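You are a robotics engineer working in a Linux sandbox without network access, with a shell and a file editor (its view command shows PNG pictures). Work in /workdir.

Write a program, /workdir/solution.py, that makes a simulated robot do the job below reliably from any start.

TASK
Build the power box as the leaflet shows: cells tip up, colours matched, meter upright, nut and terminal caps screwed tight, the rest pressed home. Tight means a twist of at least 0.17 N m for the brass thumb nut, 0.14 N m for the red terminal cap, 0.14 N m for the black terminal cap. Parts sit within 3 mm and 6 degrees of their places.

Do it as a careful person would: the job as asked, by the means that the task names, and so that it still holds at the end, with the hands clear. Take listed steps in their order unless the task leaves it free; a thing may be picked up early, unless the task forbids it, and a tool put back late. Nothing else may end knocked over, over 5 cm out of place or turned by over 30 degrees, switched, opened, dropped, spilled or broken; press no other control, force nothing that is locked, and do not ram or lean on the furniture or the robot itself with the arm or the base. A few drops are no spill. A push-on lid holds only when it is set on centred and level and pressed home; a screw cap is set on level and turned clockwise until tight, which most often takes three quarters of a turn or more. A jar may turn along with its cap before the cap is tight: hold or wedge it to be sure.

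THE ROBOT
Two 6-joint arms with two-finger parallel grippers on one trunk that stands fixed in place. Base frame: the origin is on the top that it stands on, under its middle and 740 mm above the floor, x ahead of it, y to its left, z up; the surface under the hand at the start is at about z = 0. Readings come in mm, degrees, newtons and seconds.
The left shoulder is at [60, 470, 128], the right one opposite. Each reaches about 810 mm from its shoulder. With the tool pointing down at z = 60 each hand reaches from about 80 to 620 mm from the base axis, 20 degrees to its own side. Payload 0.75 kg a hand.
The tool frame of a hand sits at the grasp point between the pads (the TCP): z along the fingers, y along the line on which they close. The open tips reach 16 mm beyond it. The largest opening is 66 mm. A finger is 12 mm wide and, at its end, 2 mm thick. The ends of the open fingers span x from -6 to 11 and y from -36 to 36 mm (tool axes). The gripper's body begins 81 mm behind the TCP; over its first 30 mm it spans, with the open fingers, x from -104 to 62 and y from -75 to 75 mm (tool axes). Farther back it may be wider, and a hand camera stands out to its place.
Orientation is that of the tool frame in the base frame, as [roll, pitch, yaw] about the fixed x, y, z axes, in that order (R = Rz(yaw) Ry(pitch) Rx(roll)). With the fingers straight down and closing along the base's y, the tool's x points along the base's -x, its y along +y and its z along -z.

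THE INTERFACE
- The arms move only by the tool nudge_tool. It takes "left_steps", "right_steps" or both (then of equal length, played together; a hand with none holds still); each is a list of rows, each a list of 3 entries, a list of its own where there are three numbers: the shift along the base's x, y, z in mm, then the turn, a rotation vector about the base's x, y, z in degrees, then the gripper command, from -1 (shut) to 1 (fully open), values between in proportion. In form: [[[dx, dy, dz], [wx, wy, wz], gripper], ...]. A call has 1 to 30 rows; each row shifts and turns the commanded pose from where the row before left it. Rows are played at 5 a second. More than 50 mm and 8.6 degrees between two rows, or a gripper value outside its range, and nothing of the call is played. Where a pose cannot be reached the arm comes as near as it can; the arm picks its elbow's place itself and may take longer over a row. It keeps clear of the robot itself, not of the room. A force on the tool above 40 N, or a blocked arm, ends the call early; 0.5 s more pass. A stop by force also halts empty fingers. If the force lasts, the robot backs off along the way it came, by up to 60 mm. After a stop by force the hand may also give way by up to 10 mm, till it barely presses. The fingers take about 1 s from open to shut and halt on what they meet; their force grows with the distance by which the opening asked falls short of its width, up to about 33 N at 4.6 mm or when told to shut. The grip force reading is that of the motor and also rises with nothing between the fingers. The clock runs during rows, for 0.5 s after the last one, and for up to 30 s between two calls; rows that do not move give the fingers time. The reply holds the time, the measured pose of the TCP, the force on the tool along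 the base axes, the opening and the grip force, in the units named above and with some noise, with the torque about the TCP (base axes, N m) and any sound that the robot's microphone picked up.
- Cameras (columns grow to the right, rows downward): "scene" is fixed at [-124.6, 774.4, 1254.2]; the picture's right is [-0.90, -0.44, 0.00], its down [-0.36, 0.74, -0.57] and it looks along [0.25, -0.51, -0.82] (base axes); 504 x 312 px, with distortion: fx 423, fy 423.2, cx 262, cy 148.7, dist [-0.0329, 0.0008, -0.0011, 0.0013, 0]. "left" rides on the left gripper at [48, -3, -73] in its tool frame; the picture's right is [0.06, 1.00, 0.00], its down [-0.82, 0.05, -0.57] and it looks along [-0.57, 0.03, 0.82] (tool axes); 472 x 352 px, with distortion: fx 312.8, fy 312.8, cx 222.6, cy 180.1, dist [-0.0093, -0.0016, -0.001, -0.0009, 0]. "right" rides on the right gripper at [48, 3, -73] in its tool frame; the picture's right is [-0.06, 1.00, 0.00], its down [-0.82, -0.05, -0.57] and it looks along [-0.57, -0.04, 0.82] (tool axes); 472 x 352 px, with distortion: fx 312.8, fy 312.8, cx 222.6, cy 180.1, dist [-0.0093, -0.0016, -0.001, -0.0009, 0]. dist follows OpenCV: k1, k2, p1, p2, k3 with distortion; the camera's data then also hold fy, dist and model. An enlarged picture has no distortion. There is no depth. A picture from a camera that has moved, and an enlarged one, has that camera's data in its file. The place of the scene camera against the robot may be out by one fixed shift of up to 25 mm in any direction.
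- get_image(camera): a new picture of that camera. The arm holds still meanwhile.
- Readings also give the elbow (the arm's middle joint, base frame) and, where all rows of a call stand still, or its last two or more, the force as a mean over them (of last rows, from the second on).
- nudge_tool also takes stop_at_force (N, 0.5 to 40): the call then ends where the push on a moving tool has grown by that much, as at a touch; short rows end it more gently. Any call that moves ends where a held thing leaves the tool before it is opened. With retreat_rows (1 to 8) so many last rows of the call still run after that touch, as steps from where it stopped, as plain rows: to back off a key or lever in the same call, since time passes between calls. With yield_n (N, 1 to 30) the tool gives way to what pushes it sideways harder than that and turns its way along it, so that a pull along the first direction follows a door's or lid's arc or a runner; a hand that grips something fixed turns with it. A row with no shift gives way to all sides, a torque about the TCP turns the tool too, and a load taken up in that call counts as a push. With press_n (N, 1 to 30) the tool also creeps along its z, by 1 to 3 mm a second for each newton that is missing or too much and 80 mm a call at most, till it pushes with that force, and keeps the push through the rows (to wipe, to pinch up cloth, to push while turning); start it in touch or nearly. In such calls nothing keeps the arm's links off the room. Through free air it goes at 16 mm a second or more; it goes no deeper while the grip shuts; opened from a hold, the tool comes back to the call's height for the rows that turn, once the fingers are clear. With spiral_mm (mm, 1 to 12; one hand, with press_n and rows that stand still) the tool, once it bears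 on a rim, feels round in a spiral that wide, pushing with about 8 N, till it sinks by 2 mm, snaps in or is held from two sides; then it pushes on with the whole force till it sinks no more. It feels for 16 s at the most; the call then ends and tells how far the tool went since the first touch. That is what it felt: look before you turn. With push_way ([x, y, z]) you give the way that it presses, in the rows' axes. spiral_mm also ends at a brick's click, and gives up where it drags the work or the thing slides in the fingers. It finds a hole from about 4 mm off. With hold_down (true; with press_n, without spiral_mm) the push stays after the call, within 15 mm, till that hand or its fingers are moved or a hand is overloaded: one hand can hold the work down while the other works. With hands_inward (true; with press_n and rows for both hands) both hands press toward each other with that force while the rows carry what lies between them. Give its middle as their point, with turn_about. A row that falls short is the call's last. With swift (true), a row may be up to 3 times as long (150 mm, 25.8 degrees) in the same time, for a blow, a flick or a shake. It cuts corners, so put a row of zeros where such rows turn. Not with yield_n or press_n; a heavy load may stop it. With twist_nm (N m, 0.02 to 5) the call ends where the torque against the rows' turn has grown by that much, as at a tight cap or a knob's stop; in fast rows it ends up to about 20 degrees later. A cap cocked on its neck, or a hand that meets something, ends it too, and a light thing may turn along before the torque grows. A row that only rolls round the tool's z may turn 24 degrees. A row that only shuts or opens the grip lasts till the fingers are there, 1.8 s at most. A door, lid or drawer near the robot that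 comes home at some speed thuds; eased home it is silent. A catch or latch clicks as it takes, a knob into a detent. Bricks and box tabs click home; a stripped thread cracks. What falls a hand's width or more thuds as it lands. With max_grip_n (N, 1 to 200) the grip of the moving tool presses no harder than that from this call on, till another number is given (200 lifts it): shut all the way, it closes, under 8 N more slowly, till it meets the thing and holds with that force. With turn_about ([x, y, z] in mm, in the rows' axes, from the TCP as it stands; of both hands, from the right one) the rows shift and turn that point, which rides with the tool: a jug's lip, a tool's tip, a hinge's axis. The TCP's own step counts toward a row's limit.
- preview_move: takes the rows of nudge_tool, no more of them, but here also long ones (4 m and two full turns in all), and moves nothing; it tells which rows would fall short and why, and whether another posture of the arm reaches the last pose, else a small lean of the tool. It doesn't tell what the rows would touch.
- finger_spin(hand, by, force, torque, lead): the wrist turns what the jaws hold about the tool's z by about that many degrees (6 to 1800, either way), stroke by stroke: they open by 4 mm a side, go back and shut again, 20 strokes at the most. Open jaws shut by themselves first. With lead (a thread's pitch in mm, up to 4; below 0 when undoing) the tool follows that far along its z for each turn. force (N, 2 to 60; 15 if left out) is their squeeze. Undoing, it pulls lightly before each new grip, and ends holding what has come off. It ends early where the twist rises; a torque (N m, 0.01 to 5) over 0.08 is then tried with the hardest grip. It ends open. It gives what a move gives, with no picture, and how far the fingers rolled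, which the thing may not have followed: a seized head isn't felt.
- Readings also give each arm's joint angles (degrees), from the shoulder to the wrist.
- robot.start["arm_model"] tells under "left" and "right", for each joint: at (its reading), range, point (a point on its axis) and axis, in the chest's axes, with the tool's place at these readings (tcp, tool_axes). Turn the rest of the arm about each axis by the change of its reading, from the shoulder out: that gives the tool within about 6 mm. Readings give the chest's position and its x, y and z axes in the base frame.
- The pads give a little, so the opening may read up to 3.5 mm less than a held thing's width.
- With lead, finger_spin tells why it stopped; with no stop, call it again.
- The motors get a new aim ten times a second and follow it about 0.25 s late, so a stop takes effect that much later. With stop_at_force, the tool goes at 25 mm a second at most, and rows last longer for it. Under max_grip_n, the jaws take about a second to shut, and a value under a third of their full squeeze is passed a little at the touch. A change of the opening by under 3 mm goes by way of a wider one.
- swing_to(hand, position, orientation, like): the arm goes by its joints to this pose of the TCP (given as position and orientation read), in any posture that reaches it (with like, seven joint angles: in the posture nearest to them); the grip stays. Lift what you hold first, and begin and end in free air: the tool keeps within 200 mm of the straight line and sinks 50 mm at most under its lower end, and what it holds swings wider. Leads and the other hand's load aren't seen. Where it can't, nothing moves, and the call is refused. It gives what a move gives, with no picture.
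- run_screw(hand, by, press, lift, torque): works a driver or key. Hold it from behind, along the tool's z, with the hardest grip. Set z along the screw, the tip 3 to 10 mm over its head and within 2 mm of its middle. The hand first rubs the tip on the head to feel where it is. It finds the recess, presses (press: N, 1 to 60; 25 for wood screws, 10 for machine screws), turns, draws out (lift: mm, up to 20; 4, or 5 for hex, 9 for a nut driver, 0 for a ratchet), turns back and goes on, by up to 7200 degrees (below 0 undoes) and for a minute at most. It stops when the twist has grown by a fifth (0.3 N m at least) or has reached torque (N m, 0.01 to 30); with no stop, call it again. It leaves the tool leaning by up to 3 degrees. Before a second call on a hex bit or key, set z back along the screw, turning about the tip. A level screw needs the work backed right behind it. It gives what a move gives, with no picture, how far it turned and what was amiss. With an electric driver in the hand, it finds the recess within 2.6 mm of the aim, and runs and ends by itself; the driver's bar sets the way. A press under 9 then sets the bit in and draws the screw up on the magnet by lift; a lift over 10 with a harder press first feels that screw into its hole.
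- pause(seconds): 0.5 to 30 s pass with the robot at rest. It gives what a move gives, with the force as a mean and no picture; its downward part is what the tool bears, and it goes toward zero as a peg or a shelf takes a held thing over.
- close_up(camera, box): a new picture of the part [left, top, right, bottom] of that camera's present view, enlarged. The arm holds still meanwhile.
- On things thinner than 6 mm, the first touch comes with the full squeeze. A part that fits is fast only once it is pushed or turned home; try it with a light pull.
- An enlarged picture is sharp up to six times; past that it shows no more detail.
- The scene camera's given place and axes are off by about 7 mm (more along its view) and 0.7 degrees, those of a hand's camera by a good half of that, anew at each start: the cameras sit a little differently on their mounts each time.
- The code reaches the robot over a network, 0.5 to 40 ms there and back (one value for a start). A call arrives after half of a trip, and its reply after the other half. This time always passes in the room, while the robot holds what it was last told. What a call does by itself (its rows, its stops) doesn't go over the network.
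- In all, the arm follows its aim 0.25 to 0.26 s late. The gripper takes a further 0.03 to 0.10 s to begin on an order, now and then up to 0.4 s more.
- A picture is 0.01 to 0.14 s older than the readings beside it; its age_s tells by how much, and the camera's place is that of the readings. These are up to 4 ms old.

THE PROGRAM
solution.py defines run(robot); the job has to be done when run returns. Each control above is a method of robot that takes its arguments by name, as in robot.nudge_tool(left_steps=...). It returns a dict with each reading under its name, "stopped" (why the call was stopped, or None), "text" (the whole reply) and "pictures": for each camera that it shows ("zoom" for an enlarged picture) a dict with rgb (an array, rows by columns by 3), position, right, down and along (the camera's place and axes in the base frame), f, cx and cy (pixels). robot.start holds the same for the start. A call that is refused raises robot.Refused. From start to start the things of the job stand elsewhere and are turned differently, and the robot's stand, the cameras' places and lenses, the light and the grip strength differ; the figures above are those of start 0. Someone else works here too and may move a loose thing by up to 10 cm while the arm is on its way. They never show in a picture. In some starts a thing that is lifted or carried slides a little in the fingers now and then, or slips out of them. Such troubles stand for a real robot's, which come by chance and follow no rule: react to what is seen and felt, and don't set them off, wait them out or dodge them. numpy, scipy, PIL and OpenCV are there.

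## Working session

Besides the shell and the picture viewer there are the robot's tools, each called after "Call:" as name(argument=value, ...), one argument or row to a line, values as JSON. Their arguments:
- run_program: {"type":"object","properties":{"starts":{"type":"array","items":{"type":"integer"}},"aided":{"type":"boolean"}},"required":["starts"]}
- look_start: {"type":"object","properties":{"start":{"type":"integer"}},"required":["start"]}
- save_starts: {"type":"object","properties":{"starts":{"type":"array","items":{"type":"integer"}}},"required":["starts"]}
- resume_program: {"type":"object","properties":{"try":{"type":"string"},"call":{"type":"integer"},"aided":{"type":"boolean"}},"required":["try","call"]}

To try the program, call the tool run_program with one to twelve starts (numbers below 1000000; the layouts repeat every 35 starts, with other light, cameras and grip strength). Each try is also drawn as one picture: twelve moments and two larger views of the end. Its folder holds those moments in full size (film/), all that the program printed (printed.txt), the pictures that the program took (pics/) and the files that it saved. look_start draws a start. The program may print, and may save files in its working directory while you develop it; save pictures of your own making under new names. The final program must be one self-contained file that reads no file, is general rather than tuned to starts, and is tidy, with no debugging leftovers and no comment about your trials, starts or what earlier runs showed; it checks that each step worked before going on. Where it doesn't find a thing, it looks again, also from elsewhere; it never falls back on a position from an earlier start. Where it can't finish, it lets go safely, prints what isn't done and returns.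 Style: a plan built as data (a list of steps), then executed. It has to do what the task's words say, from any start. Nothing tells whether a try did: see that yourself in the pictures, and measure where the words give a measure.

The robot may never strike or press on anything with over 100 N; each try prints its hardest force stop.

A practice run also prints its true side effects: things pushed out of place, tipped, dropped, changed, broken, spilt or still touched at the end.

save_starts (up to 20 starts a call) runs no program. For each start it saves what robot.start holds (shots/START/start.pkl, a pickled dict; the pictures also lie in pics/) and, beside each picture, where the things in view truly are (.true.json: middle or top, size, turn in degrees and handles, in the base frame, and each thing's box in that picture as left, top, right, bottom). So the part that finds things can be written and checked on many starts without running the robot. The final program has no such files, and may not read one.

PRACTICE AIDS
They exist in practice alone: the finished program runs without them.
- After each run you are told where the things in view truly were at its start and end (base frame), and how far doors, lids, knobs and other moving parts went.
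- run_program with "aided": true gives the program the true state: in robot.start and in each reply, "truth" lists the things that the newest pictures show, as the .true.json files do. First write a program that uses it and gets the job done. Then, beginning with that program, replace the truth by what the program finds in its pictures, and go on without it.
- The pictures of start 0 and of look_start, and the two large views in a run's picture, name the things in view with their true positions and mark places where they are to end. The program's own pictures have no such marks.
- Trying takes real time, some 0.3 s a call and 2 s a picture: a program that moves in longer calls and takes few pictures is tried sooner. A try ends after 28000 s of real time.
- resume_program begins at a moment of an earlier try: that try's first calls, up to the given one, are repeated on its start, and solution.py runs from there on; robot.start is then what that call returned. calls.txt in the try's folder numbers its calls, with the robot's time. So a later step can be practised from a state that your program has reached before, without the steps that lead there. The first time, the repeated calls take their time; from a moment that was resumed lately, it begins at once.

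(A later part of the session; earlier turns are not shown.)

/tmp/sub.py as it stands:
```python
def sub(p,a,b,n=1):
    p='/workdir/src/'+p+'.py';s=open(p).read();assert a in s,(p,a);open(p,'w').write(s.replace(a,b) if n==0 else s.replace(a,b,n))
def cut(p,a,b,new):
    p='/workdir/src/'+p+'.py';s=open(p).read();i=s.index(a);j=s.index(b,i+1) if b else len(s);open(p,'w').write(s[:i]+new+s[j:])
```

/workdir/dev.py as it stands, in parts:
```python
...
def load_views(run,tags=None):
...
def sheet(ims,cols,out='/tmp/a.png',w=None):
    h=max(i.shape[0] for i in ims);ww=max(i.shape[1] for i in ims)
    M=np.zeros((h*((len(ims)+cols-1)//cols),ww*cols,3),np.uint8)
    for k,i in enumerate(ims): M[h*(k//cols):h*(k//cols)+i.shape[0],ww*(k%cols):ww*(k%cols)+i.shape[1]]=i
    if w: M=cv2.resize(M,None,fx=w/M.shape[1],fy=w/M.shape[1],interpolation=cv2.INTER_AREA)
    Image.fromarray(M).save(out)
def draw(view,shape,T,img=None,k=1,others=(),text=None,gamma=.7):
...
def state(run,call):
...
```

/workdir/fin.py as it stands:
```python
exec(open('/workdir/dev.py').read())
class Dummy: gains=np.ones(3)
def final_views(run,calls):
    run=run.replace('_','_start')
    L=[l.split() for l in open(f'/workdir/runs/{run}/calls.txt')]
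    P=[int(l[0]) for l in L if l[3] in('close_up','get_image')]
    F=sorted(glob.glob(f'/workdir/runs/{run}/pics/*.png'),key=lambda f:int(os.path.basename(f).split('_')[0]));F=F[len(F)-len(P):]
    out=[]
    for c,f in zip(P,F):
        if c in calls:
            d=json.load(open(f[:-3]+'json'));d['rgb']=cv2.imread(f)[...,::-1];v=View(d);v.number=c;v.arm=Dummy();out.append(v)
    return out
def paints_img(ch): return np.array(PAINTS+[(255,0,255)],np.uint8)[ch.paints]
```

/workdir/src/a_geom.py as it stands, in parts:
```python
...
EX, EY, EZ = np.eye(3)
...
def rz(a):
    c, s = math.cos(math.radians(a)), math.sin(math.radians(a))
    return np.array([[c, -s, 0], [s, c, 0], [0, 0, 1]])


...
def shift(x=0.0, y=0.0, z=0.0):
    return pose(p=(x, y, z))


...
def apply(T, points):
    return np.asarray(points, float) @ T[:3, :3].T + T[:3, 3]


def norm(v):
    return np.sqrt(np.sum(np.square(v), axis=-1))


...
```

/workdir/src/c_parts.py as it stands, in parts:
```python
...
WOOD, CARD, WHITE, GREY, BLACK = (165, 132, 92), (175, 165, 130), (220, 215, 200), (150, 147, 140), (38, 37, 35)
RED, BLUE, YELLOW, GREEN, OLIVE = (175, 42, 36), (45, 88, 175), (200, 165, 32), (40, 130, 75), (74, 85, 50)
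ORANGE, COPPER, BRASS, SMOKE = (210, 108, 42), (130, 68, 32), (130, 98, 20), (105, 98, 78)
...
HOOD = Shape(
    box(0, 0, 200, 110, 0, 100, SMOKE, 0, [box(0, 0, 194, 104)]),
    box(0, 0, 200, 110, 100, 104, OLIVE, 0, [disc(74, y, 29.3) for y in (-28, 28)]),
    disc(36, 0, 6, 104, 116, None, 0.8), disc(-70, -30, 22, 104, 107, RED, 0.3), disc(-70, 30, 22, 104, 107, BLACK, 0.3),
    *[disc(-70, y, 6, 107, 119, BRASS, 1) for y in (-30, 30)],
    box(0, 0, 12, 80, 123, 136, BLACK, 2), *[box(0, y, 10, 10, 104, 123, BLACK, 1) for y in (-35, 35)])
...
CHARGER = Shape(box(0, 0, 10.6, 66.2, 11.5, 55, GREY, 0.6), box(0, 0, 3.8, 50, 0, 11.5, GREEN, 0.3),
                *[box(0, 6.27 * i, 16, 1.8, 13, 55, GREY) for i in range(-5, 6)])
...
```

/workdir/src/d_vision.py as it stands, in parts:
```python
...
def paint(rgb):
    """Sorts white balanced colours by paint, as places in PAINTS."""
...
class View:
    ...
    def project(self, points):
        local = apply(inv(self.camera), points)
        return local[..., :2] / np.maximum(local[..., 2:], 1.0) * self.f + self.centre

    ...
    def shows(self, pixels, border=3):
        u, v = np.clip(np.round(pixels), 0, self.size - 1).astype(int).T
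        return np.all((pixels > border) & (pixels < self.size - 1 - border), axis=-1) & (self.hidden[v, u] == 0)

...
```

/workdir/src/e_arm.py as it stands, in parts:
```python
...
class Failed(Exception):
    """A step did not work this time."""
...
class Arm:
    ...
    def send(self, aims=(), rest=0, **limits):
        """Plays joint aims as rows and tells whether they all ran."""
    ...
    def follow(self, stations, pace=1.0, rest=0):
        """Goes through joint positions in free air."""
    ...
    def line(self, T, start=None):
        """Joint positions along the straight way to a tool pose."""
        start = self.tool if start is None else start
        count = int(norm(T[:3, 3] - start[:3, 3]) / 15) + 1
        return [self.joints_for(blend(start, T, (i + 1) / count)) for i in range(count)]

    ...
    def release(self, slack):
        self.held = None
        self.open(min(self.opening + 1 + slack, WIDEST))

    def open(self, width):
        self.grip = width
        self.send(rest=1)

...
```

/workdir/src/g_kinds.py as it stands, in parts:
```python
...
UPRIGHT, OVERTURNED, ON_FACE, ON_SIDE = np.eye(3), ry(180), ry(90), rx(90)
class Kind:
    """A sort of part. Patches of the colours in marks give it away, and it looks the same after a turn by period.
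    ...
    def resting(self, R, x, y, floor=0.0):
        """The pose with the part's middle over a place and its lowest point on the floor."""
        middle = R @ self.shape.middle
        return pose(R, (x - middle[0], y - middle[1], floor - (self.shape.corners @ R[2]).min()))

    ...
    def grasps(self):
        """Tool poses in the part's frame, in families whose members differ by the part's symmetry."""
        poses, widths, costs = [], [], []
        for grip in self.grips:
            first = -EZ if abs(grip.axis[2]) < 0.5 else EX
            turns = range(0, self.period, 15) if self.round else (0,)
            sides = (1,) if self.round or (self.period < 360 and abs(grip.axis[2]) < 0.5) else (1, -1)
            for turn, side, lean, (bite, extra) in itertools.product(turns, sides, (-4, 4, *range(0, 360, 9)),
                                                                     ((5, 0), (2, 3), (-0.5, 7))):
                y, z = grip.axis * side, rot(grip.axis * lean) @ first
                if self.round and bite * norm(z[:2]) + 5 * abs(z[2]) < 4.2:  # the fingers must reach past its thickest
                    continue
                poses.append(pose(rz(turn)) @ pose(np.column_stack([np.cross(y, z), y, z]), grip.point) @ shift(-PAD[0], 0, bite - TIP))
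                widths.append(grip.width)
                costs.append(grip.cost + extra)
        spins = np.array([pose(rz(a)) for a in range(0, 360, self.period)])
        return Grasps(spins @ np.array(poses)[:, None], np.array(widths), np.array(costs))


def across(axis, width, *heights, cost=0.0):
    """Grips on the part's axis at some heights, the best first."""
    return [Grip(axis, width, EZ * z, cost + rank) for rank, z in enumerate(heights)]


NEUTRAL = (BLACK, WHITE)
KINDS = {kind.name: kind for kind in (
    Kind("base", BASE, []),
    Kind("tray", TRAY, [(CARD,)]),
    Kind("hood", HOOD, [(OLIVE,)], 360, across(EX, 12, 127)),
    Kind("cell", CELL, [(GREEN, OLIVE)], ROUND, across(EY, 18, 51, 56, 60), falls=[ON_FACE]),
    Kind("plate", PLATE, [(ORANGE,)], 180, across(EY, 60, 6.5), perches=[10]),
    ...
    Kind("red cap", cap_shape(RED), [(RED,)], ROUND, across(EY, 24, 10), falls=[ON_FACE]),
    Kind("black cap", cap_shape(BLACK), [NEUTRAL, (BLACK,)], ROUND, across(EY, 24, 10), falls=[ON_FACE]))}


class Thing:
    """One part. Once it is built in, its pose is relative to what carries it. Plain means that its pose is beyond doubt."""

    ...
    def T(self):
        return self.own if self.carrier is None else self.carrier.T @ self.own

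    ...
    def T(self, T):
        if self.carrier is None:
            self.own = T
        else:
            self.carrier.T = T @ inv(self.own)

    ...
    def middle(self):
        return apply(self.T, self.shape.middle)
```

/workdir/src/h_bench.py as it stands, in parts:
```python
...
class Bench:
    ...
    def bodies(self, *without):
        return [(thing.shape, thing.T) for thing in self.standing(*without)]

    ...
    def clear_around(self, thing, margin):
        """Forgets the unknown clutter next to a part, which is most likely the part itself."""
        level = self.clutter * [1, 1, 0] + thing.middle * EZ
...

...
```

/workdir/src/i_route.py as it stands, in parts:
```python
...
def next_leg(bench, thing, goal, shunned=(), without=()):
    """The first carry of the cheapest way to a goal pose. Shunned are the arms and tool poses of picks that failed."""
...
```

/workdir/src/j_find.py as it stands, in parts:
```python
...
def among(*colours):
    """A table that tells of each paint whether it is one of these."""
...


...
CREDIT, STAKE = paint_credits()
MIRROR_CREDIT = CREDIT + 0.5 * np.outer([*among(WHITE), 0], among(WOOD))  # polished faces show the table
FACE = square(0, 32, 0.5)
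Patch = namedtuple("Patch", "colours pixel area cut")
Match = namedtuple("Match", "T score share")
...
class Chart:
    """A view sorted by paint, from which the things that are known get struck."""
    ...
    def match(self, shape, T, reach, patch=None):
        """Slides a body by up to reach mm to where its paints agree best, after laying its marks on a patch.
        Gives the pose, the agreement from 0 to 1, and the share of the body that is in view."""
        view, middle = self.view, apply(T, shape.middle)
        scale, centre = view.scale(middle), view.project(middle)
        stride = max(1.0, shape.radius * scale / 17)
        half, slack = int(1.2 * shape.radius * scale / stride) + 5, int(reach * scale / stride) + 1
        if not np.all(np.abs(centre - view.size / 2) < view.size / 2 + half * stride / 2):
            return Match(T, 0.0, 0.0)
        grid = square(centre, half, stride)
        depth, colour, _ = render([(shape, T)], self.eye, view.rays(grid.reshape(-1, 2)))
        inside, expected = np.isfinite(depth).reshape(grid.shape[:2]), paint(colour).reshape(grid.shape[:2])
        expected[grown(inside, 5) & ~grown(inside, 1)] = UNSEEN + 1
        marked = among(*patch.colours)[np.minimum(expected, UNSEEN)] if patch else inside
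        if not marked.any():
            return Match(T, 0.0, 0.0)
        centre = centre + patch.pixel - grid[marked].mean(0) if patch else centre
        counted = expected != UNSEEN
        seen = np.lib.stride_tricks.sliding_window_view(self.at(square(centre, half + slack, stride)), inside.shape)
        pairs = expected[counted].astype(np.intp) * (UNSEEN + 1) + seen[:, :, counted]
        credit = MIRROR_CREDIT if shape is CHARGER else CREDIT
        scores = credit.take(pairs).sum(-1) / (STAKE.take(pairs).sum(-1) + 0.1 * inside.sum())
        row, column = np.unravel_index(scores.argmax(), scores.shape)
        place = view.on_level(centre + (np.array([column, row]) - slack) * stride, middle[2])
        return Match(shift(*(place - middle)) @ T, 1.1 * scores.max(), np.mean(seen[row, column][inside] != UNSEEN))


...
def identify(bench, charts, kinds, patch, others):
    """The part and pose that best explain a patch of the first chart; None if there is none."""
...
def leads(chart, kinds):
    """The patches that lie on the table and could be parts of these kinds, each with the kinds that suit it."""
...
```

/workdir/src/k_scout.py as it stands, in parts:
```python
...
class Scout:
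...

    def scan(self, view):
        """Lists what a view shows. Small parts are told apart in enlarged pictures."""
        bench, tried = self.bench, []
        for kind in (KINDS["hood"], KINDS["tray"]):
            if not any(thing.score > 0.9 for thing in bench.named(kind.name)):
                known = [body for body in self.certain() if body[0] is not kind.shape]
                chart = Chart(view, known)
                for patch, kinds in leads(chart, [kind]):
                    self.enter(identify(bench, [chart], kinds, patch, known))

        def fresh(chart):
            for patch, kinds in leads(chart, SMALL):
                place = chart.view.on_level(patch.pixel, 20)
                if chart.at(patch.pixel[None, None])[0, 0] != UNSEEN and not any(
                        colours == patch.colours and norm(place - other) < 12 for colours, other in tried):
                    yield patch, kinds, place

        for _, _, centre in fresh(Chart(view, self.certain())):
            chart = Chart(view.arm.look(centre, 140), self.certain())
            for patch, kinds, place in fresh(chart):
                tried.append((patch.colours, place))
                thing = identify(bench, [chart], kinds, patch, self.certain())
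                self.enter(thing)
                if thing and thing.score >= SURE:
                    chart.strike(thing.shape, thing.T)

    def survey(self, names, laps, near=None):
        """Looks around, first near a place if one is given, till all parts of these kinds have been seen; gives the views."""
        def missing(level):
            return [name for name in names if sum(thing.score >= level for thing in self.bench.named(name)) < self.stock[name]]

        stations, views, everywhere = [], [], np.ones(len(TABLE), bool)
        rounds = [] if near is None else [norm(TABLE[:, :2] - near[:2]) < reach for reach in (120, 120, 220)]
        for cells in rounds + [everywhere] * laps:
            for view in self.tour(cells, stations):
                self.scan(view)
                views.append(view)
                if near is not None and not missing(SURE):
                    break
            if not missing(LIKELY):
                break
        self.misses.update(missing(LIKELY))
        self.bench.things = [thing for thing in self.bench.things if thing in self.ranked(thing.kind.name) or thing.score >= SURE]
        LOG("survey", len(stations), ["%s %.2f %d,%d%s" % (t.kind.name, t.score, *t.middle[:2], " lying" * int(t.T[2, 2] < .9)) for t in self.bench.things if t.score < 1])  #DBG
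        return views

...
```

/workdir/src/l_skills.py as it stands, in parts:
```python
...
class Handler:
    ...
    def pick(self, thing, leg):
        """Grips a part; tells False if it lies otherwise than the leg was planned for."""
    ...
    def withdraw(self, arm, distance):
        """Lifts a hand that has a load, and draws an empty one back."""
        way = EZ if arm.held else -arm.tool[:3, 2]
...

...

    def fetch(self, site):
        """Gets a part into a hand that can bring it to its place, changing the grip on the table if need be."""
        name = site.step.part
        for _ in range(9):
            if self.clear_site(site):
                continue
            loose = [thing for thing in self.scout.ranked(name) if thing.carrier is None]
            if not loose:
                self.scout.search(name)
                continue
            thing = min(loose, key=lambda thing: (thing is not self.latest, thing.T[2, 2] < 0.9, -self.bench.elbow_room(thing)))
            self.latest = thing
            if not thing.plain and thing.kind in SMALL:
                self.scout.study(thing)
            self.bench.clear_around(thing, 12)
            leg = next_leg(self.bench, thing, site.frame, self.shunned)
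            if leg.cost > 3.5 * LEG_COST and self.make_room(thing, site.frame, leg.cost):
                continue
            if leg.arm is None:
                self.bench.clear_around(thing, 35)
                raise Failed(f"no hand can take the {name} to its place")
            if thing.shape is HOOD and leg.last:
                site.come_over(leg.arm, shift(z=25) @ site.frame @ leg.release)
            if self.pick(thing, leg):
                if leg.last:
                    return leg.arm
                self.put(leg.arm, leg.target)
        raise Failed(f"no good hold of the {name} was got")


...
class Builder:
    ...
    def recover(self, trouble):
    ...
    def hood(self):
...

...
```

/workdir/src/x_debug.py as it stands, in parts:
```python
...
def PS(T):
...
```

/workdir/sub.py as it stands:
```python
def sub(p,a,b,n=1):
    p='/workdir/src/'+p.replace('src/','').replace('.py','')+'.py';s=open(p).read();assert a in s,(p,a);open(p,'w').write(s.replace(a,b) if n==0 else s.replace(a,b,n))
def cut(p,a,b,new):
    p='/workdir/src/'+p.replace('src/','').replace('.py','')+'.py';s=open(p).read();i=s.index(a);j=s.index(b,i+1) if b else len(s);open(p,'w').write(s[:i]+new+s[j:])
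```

```bash
cd /workdir && cat > /tmp/h.py <<'E'
exec(open('/workdir/fin.py').read())
B=state('039_start266',967);G={a.hand:a.gains for a in B.arms}
ims=[];n=0
for v in load_views('039_start266',lambda d,n:n>=355 and d['f']<330):
    v.arm.gains=G[v.hand]
    if v.shows(v.project(np.array([[386,-232,55.]])),60).all():
        n+=1
        if n in (1,2,3,5,8,12): ims+=[draw(v,None,None,text=str(v.number),gamma=1),paints_img(Chart(v))]
print(n);sheet(ims,4,w=1600)
E
./py /tmp/h.py; sed -n 1,140p src/d_vision.py
```

```text
20
# ---------------------------------------------------------------- pictures and model fitting

PIXEL_ORIGIN = 0.5
TONE_AXES = np.array([[1 / 3, 1 / 3, 1 / 3], [1.0, -1.0, 0.0], [0.45, 0.45, -0.9]], np.float32)
PAINTS = [BLUE, RED, YELLOW, ORANGE, GREEN, BLACK, OLIVE, WHITE, CARD, WOOD]
UNSEEN = len(PAINTS)


def tone(rgb):
    """Log brightness and two colour differences, the latter nearly free of shadows."""
    return np.log(np.asarray(rgb, np.float32) + 12) @ TONE_AXES.T


def paint(rgb):
    """Sorts white balanced colours by paint, as places in PAINTS."""
    light, red, warm = np.moveaxis(tone(rgb), -1, 0)
    rules = [warm < -0.1, (red > 0.36) & (warm < 1.08 * red), (warm > 0.6) & (warm > 2.3 * red) & (red > 0), red > 0.4,
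             (red < -0.13) & (warm > 0.5 * red + 0.08), (light < 3.65) | (light + 2 * warm < 4.6) & (warm < 0.3),
             (warm - 4 * red > 0.2) & (red < 0.03) & (warm > 0.18), warm < 0.17, (red < 0.125) | (warm < 0.26), light > 0]
    return np.select(rules, range(len(PAINTS)), UNSEEN).astype(np.uint8)


class View:
    """One picture without distortion, its camera's pose, and a mask of what the fingers hide."""

    def __init__(self, picture, camera=None):
        self.rgb, self.f = np.ascontiguousarray(picture["rgb"]), picture["f"]
        self.centre = np.array([picture["cx"], picture["cy"]]) - PIXEL_ORIGIN
        self.size = np.array(self.rgb.shape[1::-1])
        u, _, v = np.linalg.svd(np.column_stack([picture[k] for k in ("right", "down", "along")]))
        self.read = pose(u @ v, picture["position"])
        self.camera = self.read if camera is None else camera
        self.hidden = np.zeros(self.rgb.shape[:2], np.uint8)
        self.smooth = cv2.GaussianBlur(self.rgb.astype(np.float32), (0, 0), 0.8)
        self.tones = {}

    def tone(self, blur):
        if blur not in self.tones:
            self.tones[blur] = tone(cv2.GaussianBlur(self.rgb.astype(np.float32), (0, 0), blur))
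        return self.tones[blur]

    def placed(self, camera, masked=True):
        """The same picture with its camera's pose given in another frame."""
        other = copy.copy(self)
        other.camera, other.hidden = camera, self.hidden * masked
        return other

    def project(self, points):
        local = apply(inv(self.camera), points)
        return local[..., :2] / np.maximum(local[..., 2:], 1.0) * self.f + self.centre

    def rays(self, pixels):
        flat = (np.asarray(pixels, float) - self.centre) / self.f
        return np.concatenate([flat, np.ones_like(flat[..., :1])], -1) @ self.camera[:3, :3].T

    def on_level(self, pixels, z):
        """Where the pixels' rays meet the level plane at height z."""
        rays, eye = self.rays(pixels), self.camera[:3, 3]
        return eye + rays * ((z - eye[2]) / np.minimum(rays[..., 2:], -1e-3))

    def shows(self, pixels, border=3):
        u, v = np.clip(np.round(pixels), 0, self.size - 1).astype(int).T
        return np.all((pixels > border) & (pixels < self.size - 1 - border), axis=-1) & (self.hidden[v, u] == 0)

    def scale(self, point):
        """Pixels for each mm at a point."""
        return self.f / max(apply(inv(self.camera), point)[2], 20.0)


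def square(centre, half, stride=1.0):
    steps = np.arange(-half, half + 1) * stride
    return np.dstack(np.meshgrid(steps, steps)) + centre


def sample(image, pixels):
    return cv2.remap(image, pixels.astype(np.float32), None, cv2.INTER_LINEAR, borderMode=cv2.BORDER_REPLICATE)


def render(bodies, eye, rays):
    """Depth, shaded colour and body number along each ray; bodies are (shape, pose) pairs."""
    depth, colour, owner = np.full(len(rays), np.inf), np.full((len(rays), 3), np.nan), np.full(len(rays), -1)
    ways = unit(rays)
    for number, (shape, T) in enumerate(bodies):
        middle = apply(T, shape.middle) - eye
        some = np.flatnonzero(middle @ middle - (ways @ middle) ** 2 < shape.radius ** 2)
        if len(some):
            t, prism, flat = shape.cast(apply(inv(T), eye), rays[some] @ T[:3, :3])
            first = t < depth[some]
            light = np.where(flat[first], 0.65 + 0.35 * abs(T[2, 2]), 0.9 - 0.25 * abs(T[2, 2]))
            some = some[first]
            depth[some], colour[some], owner[some] = t[first], shape.colours[prism[first]] * light[:, None], number
    return depth, colour, owner


def outline_of(view, shape, T, others=(), ground=WOOD, pitch=7.0):
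    """The edges of a body that the view should show, about pitch pixels apart."""
    if shape is Jaws:
        return Outline(view, *Jaws(view.opening).rims(), T)
    eye, bodies = view.camera[:3, 3], [(shape, T), *others]
    spacing = 1.5 ** round(math.log(max(pitch / view.scale(apply(T, shape.middle)), 0.7), 1.5))
    outside, points, ways = shape.edges(apply(inv(T), eye), spacing)
    rays = apply(T, outside) - eye
    across = np.cross(unit(rays), ways @ T[:3, :3].T)
    keep = view.shows(view.project(rays + eye)) & (norm(across) > 0.2)
    keep[keep] = (1 - render(bodies, eye, rays[keep])[0]) * norm(rays[keep]) < 0.3
    points, ways, rays, across = points[keep], ways[keep], rays[keep], unit(across[keep])
    far = norm(rays)
    aside = across * np.maximum(0.1, 0.6 * far / view.f)[:, None]
    depth, colour, _ = render(bodies, eye, np.concatenate([rays - aside, rays + aside]))
    if ground is not None:
        colour[np.isinf(depth)] = ground
    step = np.diff(tone(colour).reshape(2, len(rays), 3), axis=0)[0]
    solid = (depth.reshape(2, len(rays)) - 1) * far < 1 + 6 * norm(aside)
    keep = solid.any(0) & ~((norm(step) < 0.05) & solid.all(0))
    return Outline(view, points[keep], ways[keep], step[keep], T)


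class Outline:
    """Edge points of one body in one view, with the change of tone that is expected across each."""

    def __init__(self, view, points, ways, step, T):
        keep = view.shows(view.project(apply(T, points)))
        self.view, self.points, self.ways, step = view, points[keep], ways[keep], step[keep]
        self.signed, coloured = norm(step) > 0.2, norm(step[:, 1:]) > 0.35
        self.stress = np.where(coloured[:, None], [0.5, 1, 1], 1).astype(np.float32)[:, None]
        self.step = np.where(self.signed[:, None], unit(step * self.stress[:, 0]), 0.0).astype(np.float32)
        self.weight = np.where(self.signed, np.where(coloured, 1.5, 1.0), np.where(np.isnan(step[:, 0]), 1.0, 0.3))

    def pixels(self, T):
        """Pixel and unit normal of each point."""
        at = self.view.project(apply(T, self.points))
        along = unit(self.view.project(apply(T, self.points + 0.1 * self.ways)) - at)
        return at, np.column_stack([-along[:, 1], along[:, 0]])

    def strength(self, slope, blur):
        """How well slopes of tone (points by places by 3) look like these edges, as a step of tone."""
        slope = slope * self.stress
        size = norm(slope) + 1e-6
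        along = np.maximum(np.sum(slope * self.step[:, None], -1), 0)
        return np.where(self.signed[:, None], along * np.minimum(1.5 * along / size, 1), size) * 2.5 * math.hypot(blur, 1.2)
```

View /tmp/a.png

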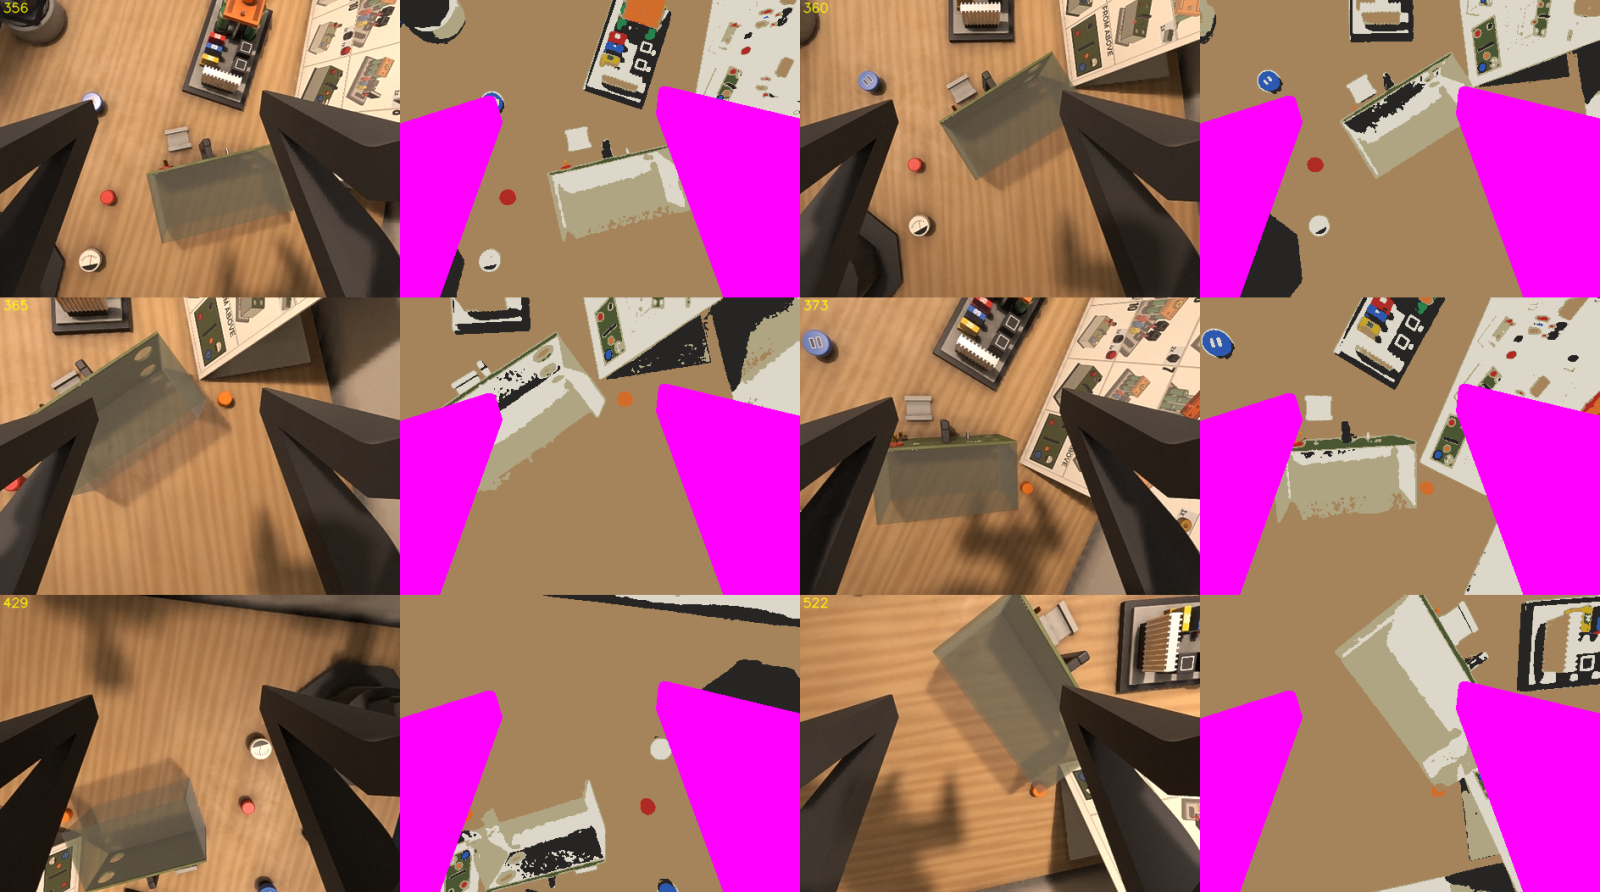

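```bash
cd /workdir && cat > /tmp/e.py <<'E'
exec(open('/workdir/sub.py').read())
sub('g_kinds','''                if self.round and bite * norm(z[:2]) + 5 * abs(z[2]) < 4.2:  # the fingers must reach past its thickest
                    continue
''','''                shallow = self.round and bite * norm(z[:2]) + 5 * abs(z[2]) < 4.2
                if shallow or (self.shape is HOOD and z[2] > -0.4):
                    continue
''')
sub('g_kinds','''falls=[ON_FACE]))}

''','''falls=[ON_FACE]))}
FALLEN_HOOD = Kind("hood", HOOD, [(CARD, OLIVE, *NEUTRAL)], 360, across(EX, 12, 129))
FALLEN_HOOD.rests = [ON_SIDE, ON_SIDE.T]

''')
sub('j_find','''# polished faces show the table
''','''# polished faces show the table
SMOKE_CREDIT = CREDIT + 0.9 * np.outer([*among(CARD), 0], among(*NEUTRAL))  # and smoked ones what lies behind them
''')
sub('j_find','''credit = MIRROR_CREDIT if shape is CHARGER else CREDIT''','''credit = MIRROR_CREDIT if shape is CHARGER else SMOKE_CREDIT if shape is HOOD and T[2, 2] < 0.5 else CREDIT''')
E
./py /tmp/e.py; cat > /tmp/h.py <<'E'
exec(open('/workdir/fin.py').read())
print(paint(np.array([SMOKE])*[[.65],[.9],[1]]))
B=state('039_start266',967);G={a.hand:a.gains for a in B.arms}
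B.things=[t for t in B.things if t.shape is not HOOD];known=B.bodies()
ims=[]
for v in load_views('039_start266',lambda d,n:n>=355 and d['f']<330):
    v.arm.gains=G[v.hand];t0=time.time();ch=Chart(v,known);s=v.shows(v.project(np.array([[386,-232,55.]])),60).all()
    R=[(p,identify(B,[ch],k,p,known)) for p,k in leads(ch,[FALLEN_HOOD])]
    if R or s: print(v.number,s,[(int(p.area),t and ('%.2f'%t.score,t.middle.round(),PS(t.T).split('|')[1])) for p,t in R],'%.1fs'%(time.time()-t0))
    for p,t in R:
        if t and t.score>.3: ims.append(draw(v,HOOD,t.T,text='%d %.2f'%(v.number,t.score)))
sheet(ims[:16],4,w=1600)
E
./py /tmp/h.py
```

```text
[8 8 8]
355 False [(18165, ('0.22', array([ 356., -238.,   55.]), ' 90.0 -0.2 114.9]'))] 0.2s
356 True [(7922, ('0.17', array([ -6., -10.,  55.]), ' 89.0 0.3 -65.0]')), (35718, ('0.37', array([606.,  33.,  55.]), ' 91.0 0.5 106.5]')), (27741, ('0.55', array([ 385., -227.,   55.]), ' -90.1 0.0 25.2]'))] 0.5s
360 True [(10670, ('0.27', array([ 123., -449.,   55.]), ' 89.1 0.1 -128.8]'))] 0.2s
365 True [(44468, ('0.33', array([ 678., -149.,   55.]), ' 89.8 0.2 168.1]')), (24493, ('0.32', array([ 369., -235.,   55.]), ' 90.0 -1.4 -155.5]'))] 0.3s
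370 True [(22376, ('0.51', array([ 385., -227.,   55.]), ' -90.5 -0.0 25.0]')), (6841, ('0.16', array([ 294., -690.,   55.]), ' 90.0 -0.0 -14.3]'))] 0.3s
373 True [(9194, ('0.24', array([ 801., -337.,   55.]), ' 90.0 0.1 90.0]'))] 0.2s
381 False [(10626, ('0.25', array([ 356., -238.,   55.]), ' 90.0 -0.1 115.1]')), (6201, ('0.18', array([ 116., -444.,   55.]), ' 90.0 -0.2 -124.7]'))] 0.3s
384 True [(36487, ('0.37', array([604., -18.,  55.]), ' 90.5 -0.1 104.9]')), (25549, ('0.56', array([ 385., -227.,   55.]), ' 89.4 0.6 -154.9]'))] 0.3s
387 False [(12541, ('0.23', array([-27.,  41.,  55.]), ' 89.5 0.2 -45.5]')), (29406, ('0.36', array([ 55., 476.,  55.]), ' 90.2 -0.0 -84.3]')), (7636, ('0.29', array([589., 118.,  55.]), ' 91.6 0.0 90.1]'))] 0.5s
389 False [(32492, ('0.32', array([578., 592.,  55.]), ' 90.7 0.3 91.0]')), (27355, ('0.35', array([576., 133.,  55.]), ' 91.4 -1.7 89.0]')), (22271, ('0.31', array([355., 200.,  60.]), ' 90.0 -0.2 50.2]')), (21712, ('0.30', array([110., 486.,  55.]), ' 90.6 -0.0 -134.9]'))] 0.6s
398 False [(20129, ('0.31', array([  84., -486.,   55.]), ' 91.1 -0.2 -125.7]'))] 0.2s
399 True [(11651, ('0.18', array([539., -51.,  55.]), ' 89.3 0.2 120.6]')), (31377, ('0.58', array([ 387., -226.,   55.]), ' -90.5 0.1 25.2]')), (9510, ('0.24', array([  68., -429.,   55.]), ' 90.2 -0.1 -44.0]'))] 0.5s
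406 False [(16292, ('0.27', array([625., 551.,  55.]), ' 90.8 0.1 175.0]')), (11246, ('0.23', array([116., 453.,  55.]), ' 90.4 -0.1 -53.6]')), (19957, ('0.39', array([333., 271.,  59.]), ' 91.5 -0.4 0.4]')), (6351, ('0.24', array([458., 170.,  55.]), ' 91.0 -0.4 -42.4]'))] 0.7s
412 False [(22289, ('0.32', array([583.,  98.,  55.]), ' 89.5 0.3 90.0]')), (24850, ('0.34', array([362., 248.,  60.]), ' 89.4 0.1 19.0]')), (10555, ('0.30', array([ 82., 438.,  55.]), ' 86.2 -0.2 178.7]')), (9808, ('0.20', array([586., 514.,  55.]), ' 90.5 -0.7 94.7]'))] 0.6s
417 False [(8074, ('0.21', array([ 126., -425.,   55.]), ' 89.4 -0.0 89.4]')), (12296, ('0.36', array([337., 219.,  60.]), ' 91.9 0.3 179.6]')), (17535, ('0.31', array([588., -45.,  55.]), ' 86.6 -0.4 89.4]'))] 0.5s
419 False [(10681, ('0.17', array([ 776., -326.,   55.]), ' 89.9 0.0 57.6]'))] 0.2s
420 False [(55952, ('0.38', array([599.,   8.,  55.]), ' 89.7 0.1 88.7]')), (9879, ('0.21', array([ 377., -232.,   55.]), ' 89.6 0.0 0.6]'))] 0.3s
425 False [(23136, ('0.22', array([550.,  33.,  55.]), ' 89.3 0.9 135.4]')), (15438, ('0.29', array([ 400., -239.,   55.]), ' 89.4 0.1 -7.2]')), (8317, ('0.24', array([391., 222.,  60.]), ' 89.0 0.3 89.9]'))] 0.6s
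429 True [(10711, ('0.21', array([ 131., -591.,   55.]), ' 90.0 0.4 -69.4]')), (8305, ('0.23', array([  59., -475.,   55.]), ' 90.0 -0.0 177.9]')), (36738, ('0.36', array([ 378., -212.,   55.]), ' 90.1 -0.7 -151.6]'))] 0.5s
434 False [(48456, ('0.40', array([657., 126.,  55.]), ' 90.1 1.9 50.3]')), (25164, ('0.35', array([357., 220.,  60.]), ' 90.1 -0.7 49.0]'))] 0.3s
443 False [(21543, ('0.29', array([590., 584.,  55.]), ' 90.3 0.1 98.4]')), (14954, ('0.26', array([352., 229.,  60.]), ' 90.0 -0.2 40.4]')), (21076, ('0.33', array([ 83., 460.,  55.]), ' 91.1 -1.6 -131.6]'))] 0.5s
450 True [(23519, ('0.33', array([359., 249.,  60.]), ' 88.9 0.2 112.6]')), (15127, ('0.22', array([560., -88.,  55.]), ' 90.0 0.0 120.1]')), (13749, ('0.39', array([ 387., -229.,   55.]), ' -90.6 -0.0 25.5]')), (7444, ('0.18', array([-10.,  15.,  55.]), ' 91.5 -0.1 -121.7]'))] 0.6s
460 True [(7418, ('0.26', array([  99., -471.,   55.]), ' 92.1 -0.0 -133.9]')), (25847, ('0.51', array([ 384., -226.,   55.]), ' 90.0 -0.1 -155.0]'))] 0.3s
463 False [(20722, ('0.32', array([ 401., -257.,   54.]), ' 90.2 -1.6 23.8]')), (13168, ('0.29', array([354., 228.,  60.]), ' 90.9 -0.3 113.3]')), (16144, ('0.22', array([-54.,   3.,  55.]), ' 90.7 -0.0 -29.5]'))] 0.5s
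465 False [(56958, ('0.41', array([603.,   4.,  55.]), ' 88.8 1.0 85.4]')), (10594, ('0.22', array([ 374., -234.,   55.]), ' 88.9 0.0 -3.5]'))] 0.3s
473 False [(13663, ('0.23', array([316., 189.,  60.]), ' 90.5 0.4 78.5]')), (24278, ('0.34', array([ 70., 443.,  55.]), ' 90.4 -1.8 -176.7]'))] 0.4s
475 False [(31906, ('0.37', array([603.,  48.,  55.]), ' 90.9 0.2 89.6]')), (24952, ('0.36', array([312., 243.,  60.]), ' 91.3 -1.2 -177.6]'))] 0.3s
479 False [(12533, ('0.21', array([ 452., -193.,   55.]), ' 91.0 -0.0 -155.4]')), (6253, ('0.25', array([455., 226.,  60.]), ' 89.4 -1.4 151.5]'))] 0.3s
485 False [(24067, ('0.36', array([ 364., -702.,   55.]), ' 89.2 -0.0 -0.3]')), (42231, ('0.33', array([ 370., -194.,   55.]), ' 89.5 0.6 -155.3]'))] 0.3s
491 True [] 0.0s
500 False [(39640, ('0.30', array([ 357., -729.,   55.]), ' 90.0 -0.1 36.0]')), (11772, ('0.25', array([  83., -490.,   55.]), ' 89.2 0.9 -136.1]'))] 0.3s
501 False [(13887, ('0.27', array([ 50., 421.,  55.]), ' 90.7 -0.1 -134.6]'))] 0.2s
503 False [(14422, ('0.29', array([335., 274.,  59.]), ' 90.6 0.6 -1.7]')), (10943, ('0.24', array([794., 259.,  55.]), ' 90.0 -0.1 90.0]')), (9725, ('0.22', array([628., 202.,  55.]), ' 89.8 -0.3 60.5]'))] 0.5s
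509 False [(10506, ('0.33', array([361., 702.,  55.]), ' 88.3 0.0 89.7]')), (17138, ('0.25', array([307., 224.,  60.]), ' 89.7 0.4 -90.6]')), (13259, ('0.26', array([ 68., 439.,  55.]), ' 88.2 -0.2 177.6]'))] 0.5s
516 False [(18640, ('0.25', array([566., 136.,  55.]), ' 89.1 -0.0 98.2]')), (22742, ('0.31', array([338., 228.,  60.]), ' 90.6 -0.7 -74.1]')), (12566, ('0.27', array([ 97., 457.,  55.]), ' 88.2 0.1 -89.1]'))] 0.5s
521 False [(10597, ('0.27', array([ 350., -227.,   55.]), ' 89.8 0.4 115.4]')), (6094, ('0.19', array([ 116., -445.,   55.]), ' 90.0 -0.4 -124.0]'))] 0.3s
522 True [(43335, ('0.56', array([ 386., -227.,   55.]), ' 90.2 -0.0 -154.9]'))] 0.2s
526 True [(37221, ('0.38', array([606., -19.,  55.]), ' 89.7 0.3 107.2]')), (25628, ('0.57', array([ 385., -227.,   55.]), ' 89.5 0.5 -154.8]'))] 0.3s
530 True [(12070, ('0.21', array([-14.,  16.,  55.]), ' 90.4 -0.4 -168.5]')), (12733, ('0.28', array([334., 214.,  60.]), ' 89.1 -1.3 -121.7]')), (18021, ('0.28', array([597., 156.,  55.]), ' 90.2 -0.1 55.1]')), (6732, ('0.28', array([ 494., -166.,   55.]), ' 90.5 0.3 -147.4]')), (31894, ('0.56', array([ 386., -226.,   55.]), ' -91.3 0.2 25.8]'))] 0.8s
541 False [(16730, ('0.22', array([ 408., -209.,   55.]), ' 89.3 -0.5 167.5]')), (49590, ('0.37', array([ 447., -704.,   55.]), ' 90.0 -0.2 -0.1]'))] 0.3s
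542 False [(56729, ('0.37', array([601., 638.,  55.]), ' 88.9 -0.4 -178.1]')), (20461, ('0.27', array([557., 132.,  55.]), ' 89.3 -1.5 123.0]')), (18320, ('0.29', array([320., 235.,  60.]), ' 91.7 0.1 -119.5]')), (8693, ('0.23', array([170., 518.,  55.]), ' 90.3 -0.3 -147.7]'))] 0.6s
550 False [(8328, ('0.18', array([481.,  99.,  54.]), ' 90.5 2.0 120.2]')), (19756, ('0.19', array([ 405., -207.,   55.]), ' 90.5 -0.4 -131.2]')), (21461, ('0.36', array([315., 230.,  60.]), ' 92.2 -0.1 -116.8]')), (6095, ('0.17', array([-7., 16., 55.]), ' 89.8 0.0 -133.5]'))] 0.6s
562 False [(23421, ('0.32', array([314., 240.,  60.]), ' 90.3 -0.0 19.5]')), (23657, ('0.39', array([583., 141.,  55.]), ' 89.9 1.3 89.1]'))] 0.3s
568 False [(28103, ('0.37', array([  57., -475.,   55.]), ' 92.1 -0.4 -5.0]')), (6764, ('0.28', array([ 343., -214.,   55.]), ' 90.4 0.0 114.5]'))] 0.3s
569 False [(6017, ('0.14', array([  33., -347.,   55.]), ' 91.5 0.0 -67.7]')), (16020, ('0.23', array([-29.,  52.,  55.]), ' 88.5 0.1 150.3]'))] 0.3s
571 True [(53857, ('0.38', array([ 403., -210.,   55.]), ' 90.1 0.0 -161.5]'))] 0.2s
579 True [(10325, ('0.29', array([299., 225.,  60.]), ' 90.7 -0.3 -102.9]'))] 0.2s
584 False [(32686, ('0.32', array([ 701., -552.,   55.]), ' 93.9 -0.3 89.7]')), (43570, ('0.31', array([ 390., -194.,   55.]), ' 88.1 0.3 -156.8]'))] 0.3s
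587 False [(33759, ('0.35', array([589., 601.,  55.]), ' 90.3 -0.0 101.7]')), (27125, ('0.33', array([591., 150.,  55.]), ' 90.0 -1.4 101.7]')), (21582, ('0.28', array([365., 200.,  60.]), ' 90.0 -0.1 38.0]')), (21848, ('0.30', array([110., 487.,  55.]), ' 90.9 -0.1 -134.0]'))] 0.6s
595 False [(19114, ('0.35', array([329., 219.,  60.]), ' 93.0 0.4 -179.5]'))] 0.2s
603 False [(17114, ('0.28', array([344., 217.,  60.]), ' 91.4 -0.5 110.5]')), (7719, ('0.26', array([ 56., 422.,  55.]), ' 89.5 -0.1 -136.0]')), (14188, ('0.24', array([-27., -44.,  55.]), ' 89.6 0.6 -127.8]'))] 0.6s
609 False [(38037, ('0.33', array([584., 585.,  55.]), ' 89.4 0.6 98.3]')), (9478, ('0.24', array([178., 464.,  55.]), ' 89.6 0.1 -17.3]'))] 0.3s
616 False [(21712, ('0.31', array([ 380., -267.,   56.]), ' 91.6 1.5 23.2]')), (20346, ('0.21', array([ 187., -683.,   55.]), ' 89.7 -0.2 24.2]')), (10572, ('0.19', array([  60., -414.,   55.]), ' 88.9 0.0 -0.1]'))] 0.5s
619 False [(20712, ('0.38', array([ 386., -227.,   55.]), ' 90.8 -0.3 -154.9]')), (13880, ('0.27', array([345., 234.,  60.]), ' 87.9 0.1 124.2]')), (16174, ('0.23', array([-45.,  14.,  55.]), ' 90.3 -0.5 159.4]'))] 0.5s
621 False [(21299, ('0.21', array([556.,  12.,  55.]), ' 93.1 -1.6 53.0]')), (15883, ('0.38', array([ 386., -226.,   55.]), ' -90.3 0.1 25.2]')), (8525, ('0.24', array([339., 196.,  60.]), ' 90.1 -0.0 -96.1]'))] 0.6s
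630 True [(10329, ('0.21', array([ 130., -592.,   55.]), ' 89.1 -0.2 -69.3]')), (8128, ('0.23', array([  57., -476.,   55.]), ' 90.0 -0.0 179.6]')), (36793, ('0.37', array([ 378., -213.,   55.]), ' 90.3 -0.6 -152.0]'))] 0.5s
637 False [(50571, ('0.39', array([669., 126.,  55.]), ' 88.5 0.3 49.9]')), (24999, ('0.34', array([358., 232.,  60.]), ' 90.4 -0.6 40.5]'))] 0.4s
647 False [(21665, ('0.33', array([586., 598.,  55.]), ' 85.7 -0.5 93.1]')), (14481, ('0.29', array([357., 232.,  60.]), ' 90.0 -0.1 60.2]')), (21729, ('0.33', array([ 84., 459.,  55.]), ' 90.5 -2.9 -133.3]'))] 0.6s
655 True [(23880, ('0.33', array([370., 247.,  60.]), ' 88.8 0.2 110.0]')), (15009, ('0.20', array([560., -88.,  55.]), ' 89.9 0.1 120.3]')), (13935, ('0.40', array([ 388., -229.,   55.]), ' -90.6 -0.2 25.6]')), (7405, ('0.18', array([ 4., 25., 55.]), ' 91.0 0.0 -139.9]'))] 0.8s
668 True [(6956, ('0.27', array([  98., -473.,   55.]), ' 91.6 0.0 -133.3]')), (26093, ('0.51', array([ 384., -227.,   55.]), ' 89.9 -0.0 -155.1]'))] 0.3s
671 False [(20480, ('0.33', array([ 400., -258.,   55.]), ' -89.9 -0.1 -154.7]')), (13417, ('0.30', array([339., 192.,  60.]), ' 91.1 0.7 -111.7]')), (16247, ('0.21', array([-47.,  21.,  55.]), ' 89.9 0.4 178.2]'))] 0.5s
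673 False [(56000, ('0.37', array([596.,  11.,  55.]), ' 89.6 0.3 90.8]')), (9974, ('0.23', array([ 381., -231.,   55.]), ' 90.0 -0.0 4.1]'))] 0.4s
682 False [(13883, ('0.24', array([319., 196.,  60.]), ' 89.4 -0.1 85.2]')), (24117, ('0.35', array([ 94., 470.,  55.]), ' 93.6 -0.1 -98.4]'))] 0.4s
686 False [(32069, ('0.39', array([598.,  53.,  55.]), ' 89.8 -0.2 74.7]')), (25312, ('0.35', array([308., 246.,  60.]), ' 90.9 -0.8 -179.4]'))] 0.3s
691 False [(12188, ('0.21', array([ 453., -192.,   55.]), ' 91.2 0.3 -153.4]')), (6237, ('0.26', array([446., 214.,  60.]), ' 88.3 -1.0 165.9]'))] 0.4s
698 False [(23713, ('0.35', array([ 358., -703.,   55.]), ' 90.3 0.6 -0.5]')), (42519, ('0.33', array([ 370., -193.,   55.]), ' 89.6 0.6 -155.4]'))] 0.3s
702 True [] 0.0s
711 False [(39713, ('0.30', array([ 363., -732.,   55.]), ' 90.0 0.1 33.6]')), (10913, ('0.22', array([  84., -495.,   55.]), ' 88.0 0.1 -148.5]'))] 0.3s
712 False [(12749, ('0.25', array([ 51., 422.,  55.]), ' 90.3 -0.0 -135.3]'))] 0.2s
```

```bash
cd /workdir && cat > /tmp/e.py <<'E'
exec(open('/workdir/sub.py').read())
sub('g_kinds','''[(CARD, OLIVE, *NEUTRAL)], 360''','''[(CARD,), (CARD, OLIVE, *NEUTRAL)], 360''')
sub('k_scout','''    def scan(self, view):
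        """Lists what a view shows. Small parts are told apart in enlarged pictures."""
        bench, tried = self.bench, []
        for kind in (KINDS["hood"], KINDS["tray"]):
''','''    def scan(self, view, hood_lost):
        """Lists what a view shows. Small parts are told apart in enlarged pictures."""
        bench, tried = self.bench, []
        for kind in [KINDS["hood"], KINDS["tray"]] + [FALLEN_HOOD] * hood_lost:
''')
sub('k_scout','''self.scan(view)''','''self.scan(view, names == ["hood"])''')
sub('l_skills','''    def fetch(self, site):
''','''    def set_upright(self, hood):
        """Takes the fallen hood by its handle, so lightly that it swivels, and tips it up onto its rim."""
        handle = hood.kind.grips[0].point
        way = [*hood.middle[:2], handle[2]] - apply(hood.T, handle)
        leg = next_leg(self.bench, hood, shift(*way) @ hood.T, self.shunned)
        if not leg.last:
            raise Failed("no hand can set the hood upright")
        if self.pick(hood, leg):
            arm, top, end = leg.arm, shift(z=way[2] + 12) @ leg.arm.tool, shift(*way + 4 * EZ) @ leg.arm.tool
            try:
                arm.send(rest=4, max_grip_n=5)
                arm.follow(arm.line(top) + arm.line(end, top), pace=0.2, rest=2)
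            finally:
                arm.release(20)
                arm.send(rest=1, max_grip_n=200)
            self.withdraw(arm, 50)
            self.scout.recover(hood)

    def fetch(self, site):
''')
sub('l_skills','''            self.bench.clear_around(thing, 12)
            leg = next_leg(self.bench, thing, site.frame, self.shunned)
''','''            self.bench.clear_around(thing, 12)
            if thing.kind is FALLEN_HOOD:
                self.set_upright(thing)
                continue
            leg = next_leg(self.bench, thing, site.frame, self.shunned)
''')
E
./py /tmp/e.py; cat > /tmp/h.py <<'E'
exec(open('/workdir/fin.py').read())
B=state('039_start266',967)
B.things=[t for t in B.things if t.shape is not HOOD]
for x,y in((386,-227),(461,-293),(520,-380)):
 for yaw in range(25,360,45):
  h=Thing(FALLEN_HOOD,FALLEN_HOOD.resting(rz(yaw)@ON_SIDE.T,x,y));B.things.append(h);c=B.clutter;B.clear_around(h,12)
  handle=h.kind.grips[0].point;way=[*h.middle[:2],handle[2]]-apply(h.T,handle)
  l=next_leg(B,h,shift(*way)@h.T);print(x,y,yaw,'%.0f'%l.cost,l.last,l.arm and (l.arm.hand,PS(h.T@l.pick),PS(l.target@l.release)));B.things.pop();B.clutter=c
E
./py /tmp/h.py
```

```text
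386 -227 25 40 True ('right', '[357.2 -165.2 63.7 | 180.0 -27.0 -65.0]', '[382.9 -220.5 137.7 | 180.0 -27.0 -65.0]')
386 -227 70 40 True ('right', '[321.9 -203.7 63.7 | 180.0 -27.0 -20.0]', '[379.2 -224.5 137.7 | 180.0 -27.0 -20.0]')
386 -227 115 40 True ('right', '[328.2 -253.9 65.9 | -180.0 27.0 -155.0]', '[383.5 -228.2 139.9 | -180.0 27.0 -155.0]')
386 -227 160 40 True ('right', '[364.2 -286.9 65.9 | -180.0 27.0 -110.0]', '[385.1 -229.6 139.9 | -180.0 27.0 -110.0]')
386 -227 205 39 True ('right', '[414.8 -288.8 63.7 | -180.0 -27.0 115.0]', '[389.1 -233.5 137.7 | -180.0 -27.0 115.0]')
386 -227 250 41 True ('right', '[450.1 -250.3 63.7 | 180.0 -27.0 160.0]', '[392.8 -229.5 137.7 | 180.0 -27.0 160.0]')
386 -227 295 inf None None
386 -227 340 44 True ('right', '[409.3 -162.9 63.7 | -180.0 -27.0 -110.0]', '[388.5 -220.2 137.7 | -180.0 -27.0 -110.0]')
461 -293 25 40 True ('right', '[432.2 -231.2 63.7 | 180.0 -27.0 -65.0]', '[457.9 -286.5 137.7 | 180.0 -27.0 -65.0]')
461 -293 70 40 True ('right', '[401.1 -271.2 65.9 | -180.0 27.0 160.0]', '[458.4 -292.1 139.9 | -180.0 27.0 160.0]')
461 -293 115 40 True ('right', '[403.2 -319.9 65.9 | -180.0 27.0 -155.0]', '[458.5 -294.2 139.9 | -180.0 27.0 -155.0]')
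461 -293 160 40 True ('right', '[439.2 -352.9 65.9 | -180.0 27.0 -110.0]', '[460.1 -295.6 139.9 | -180.0 27.0 -110.0]')
461 -293 205 40 True ('right', '[489.8 -354.8 63.7 | -180.0 -27.0 115.0]', '[464.1 -299.5 137.7 | -180.0 -27.0 115.0]')
461 -293 250 49 True ('right', '[525.1 -316.3 63.7 | 180.0 -27.0 160.0]', '[467.8 -295.5 137.7 | 180.0 -27.0 160.0]')
461 -293 295 inf None None
461 -293 340 53 True ('right', '[482.8 -233.1 65.9 | 180.0 27.0 70.0]', '[461.9 -290.4 139.9 | 180.0 27.0 70.0]')
520 -380 25 41 True ('right', '[491.2 -318.2 63.7 | 180.0 -27.0 -65.0]', '[516.9 -373.5 137.7 | 180.0 -27.0 -65.0]')
520 -380 70 39 True ('right', '[460.1 -358.2 65.9 | -180.0 27.0 160.0]', '[517.4 -379.1 139.9 | -180.0 27.0 160.0]')
520 -380 115 40 True ('right', '[462.2 -406.9 65.9 | -180.0 27.0 -155.0]', '[517.5 -381.2 139.9 | -180.0 27.0 -155.0]')
520 -380 160 40 True ('right', '[496.7 -444.1 63.7 | 180.0 -27.0 70.0]', '[517.5 -386.8 137.7 | 180.0 -27.0 70.0]')
520 -380 205 45 True ('right', '[548.8 -441.8 63.7 | -180.0 -27.0 115.0]', '[523.1 -386.5 137.7 | -180.0 -27.0 115.0]')
520 -380 250 inf None None
520 -380 295 inf None None
520 -380 340 56 True ('right', '[541.8 -320.1 65.9 | 180.0 27.0 70.0]', '[520.9 -377.4 139.9 | 180.0 27.0 70.0]')
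```

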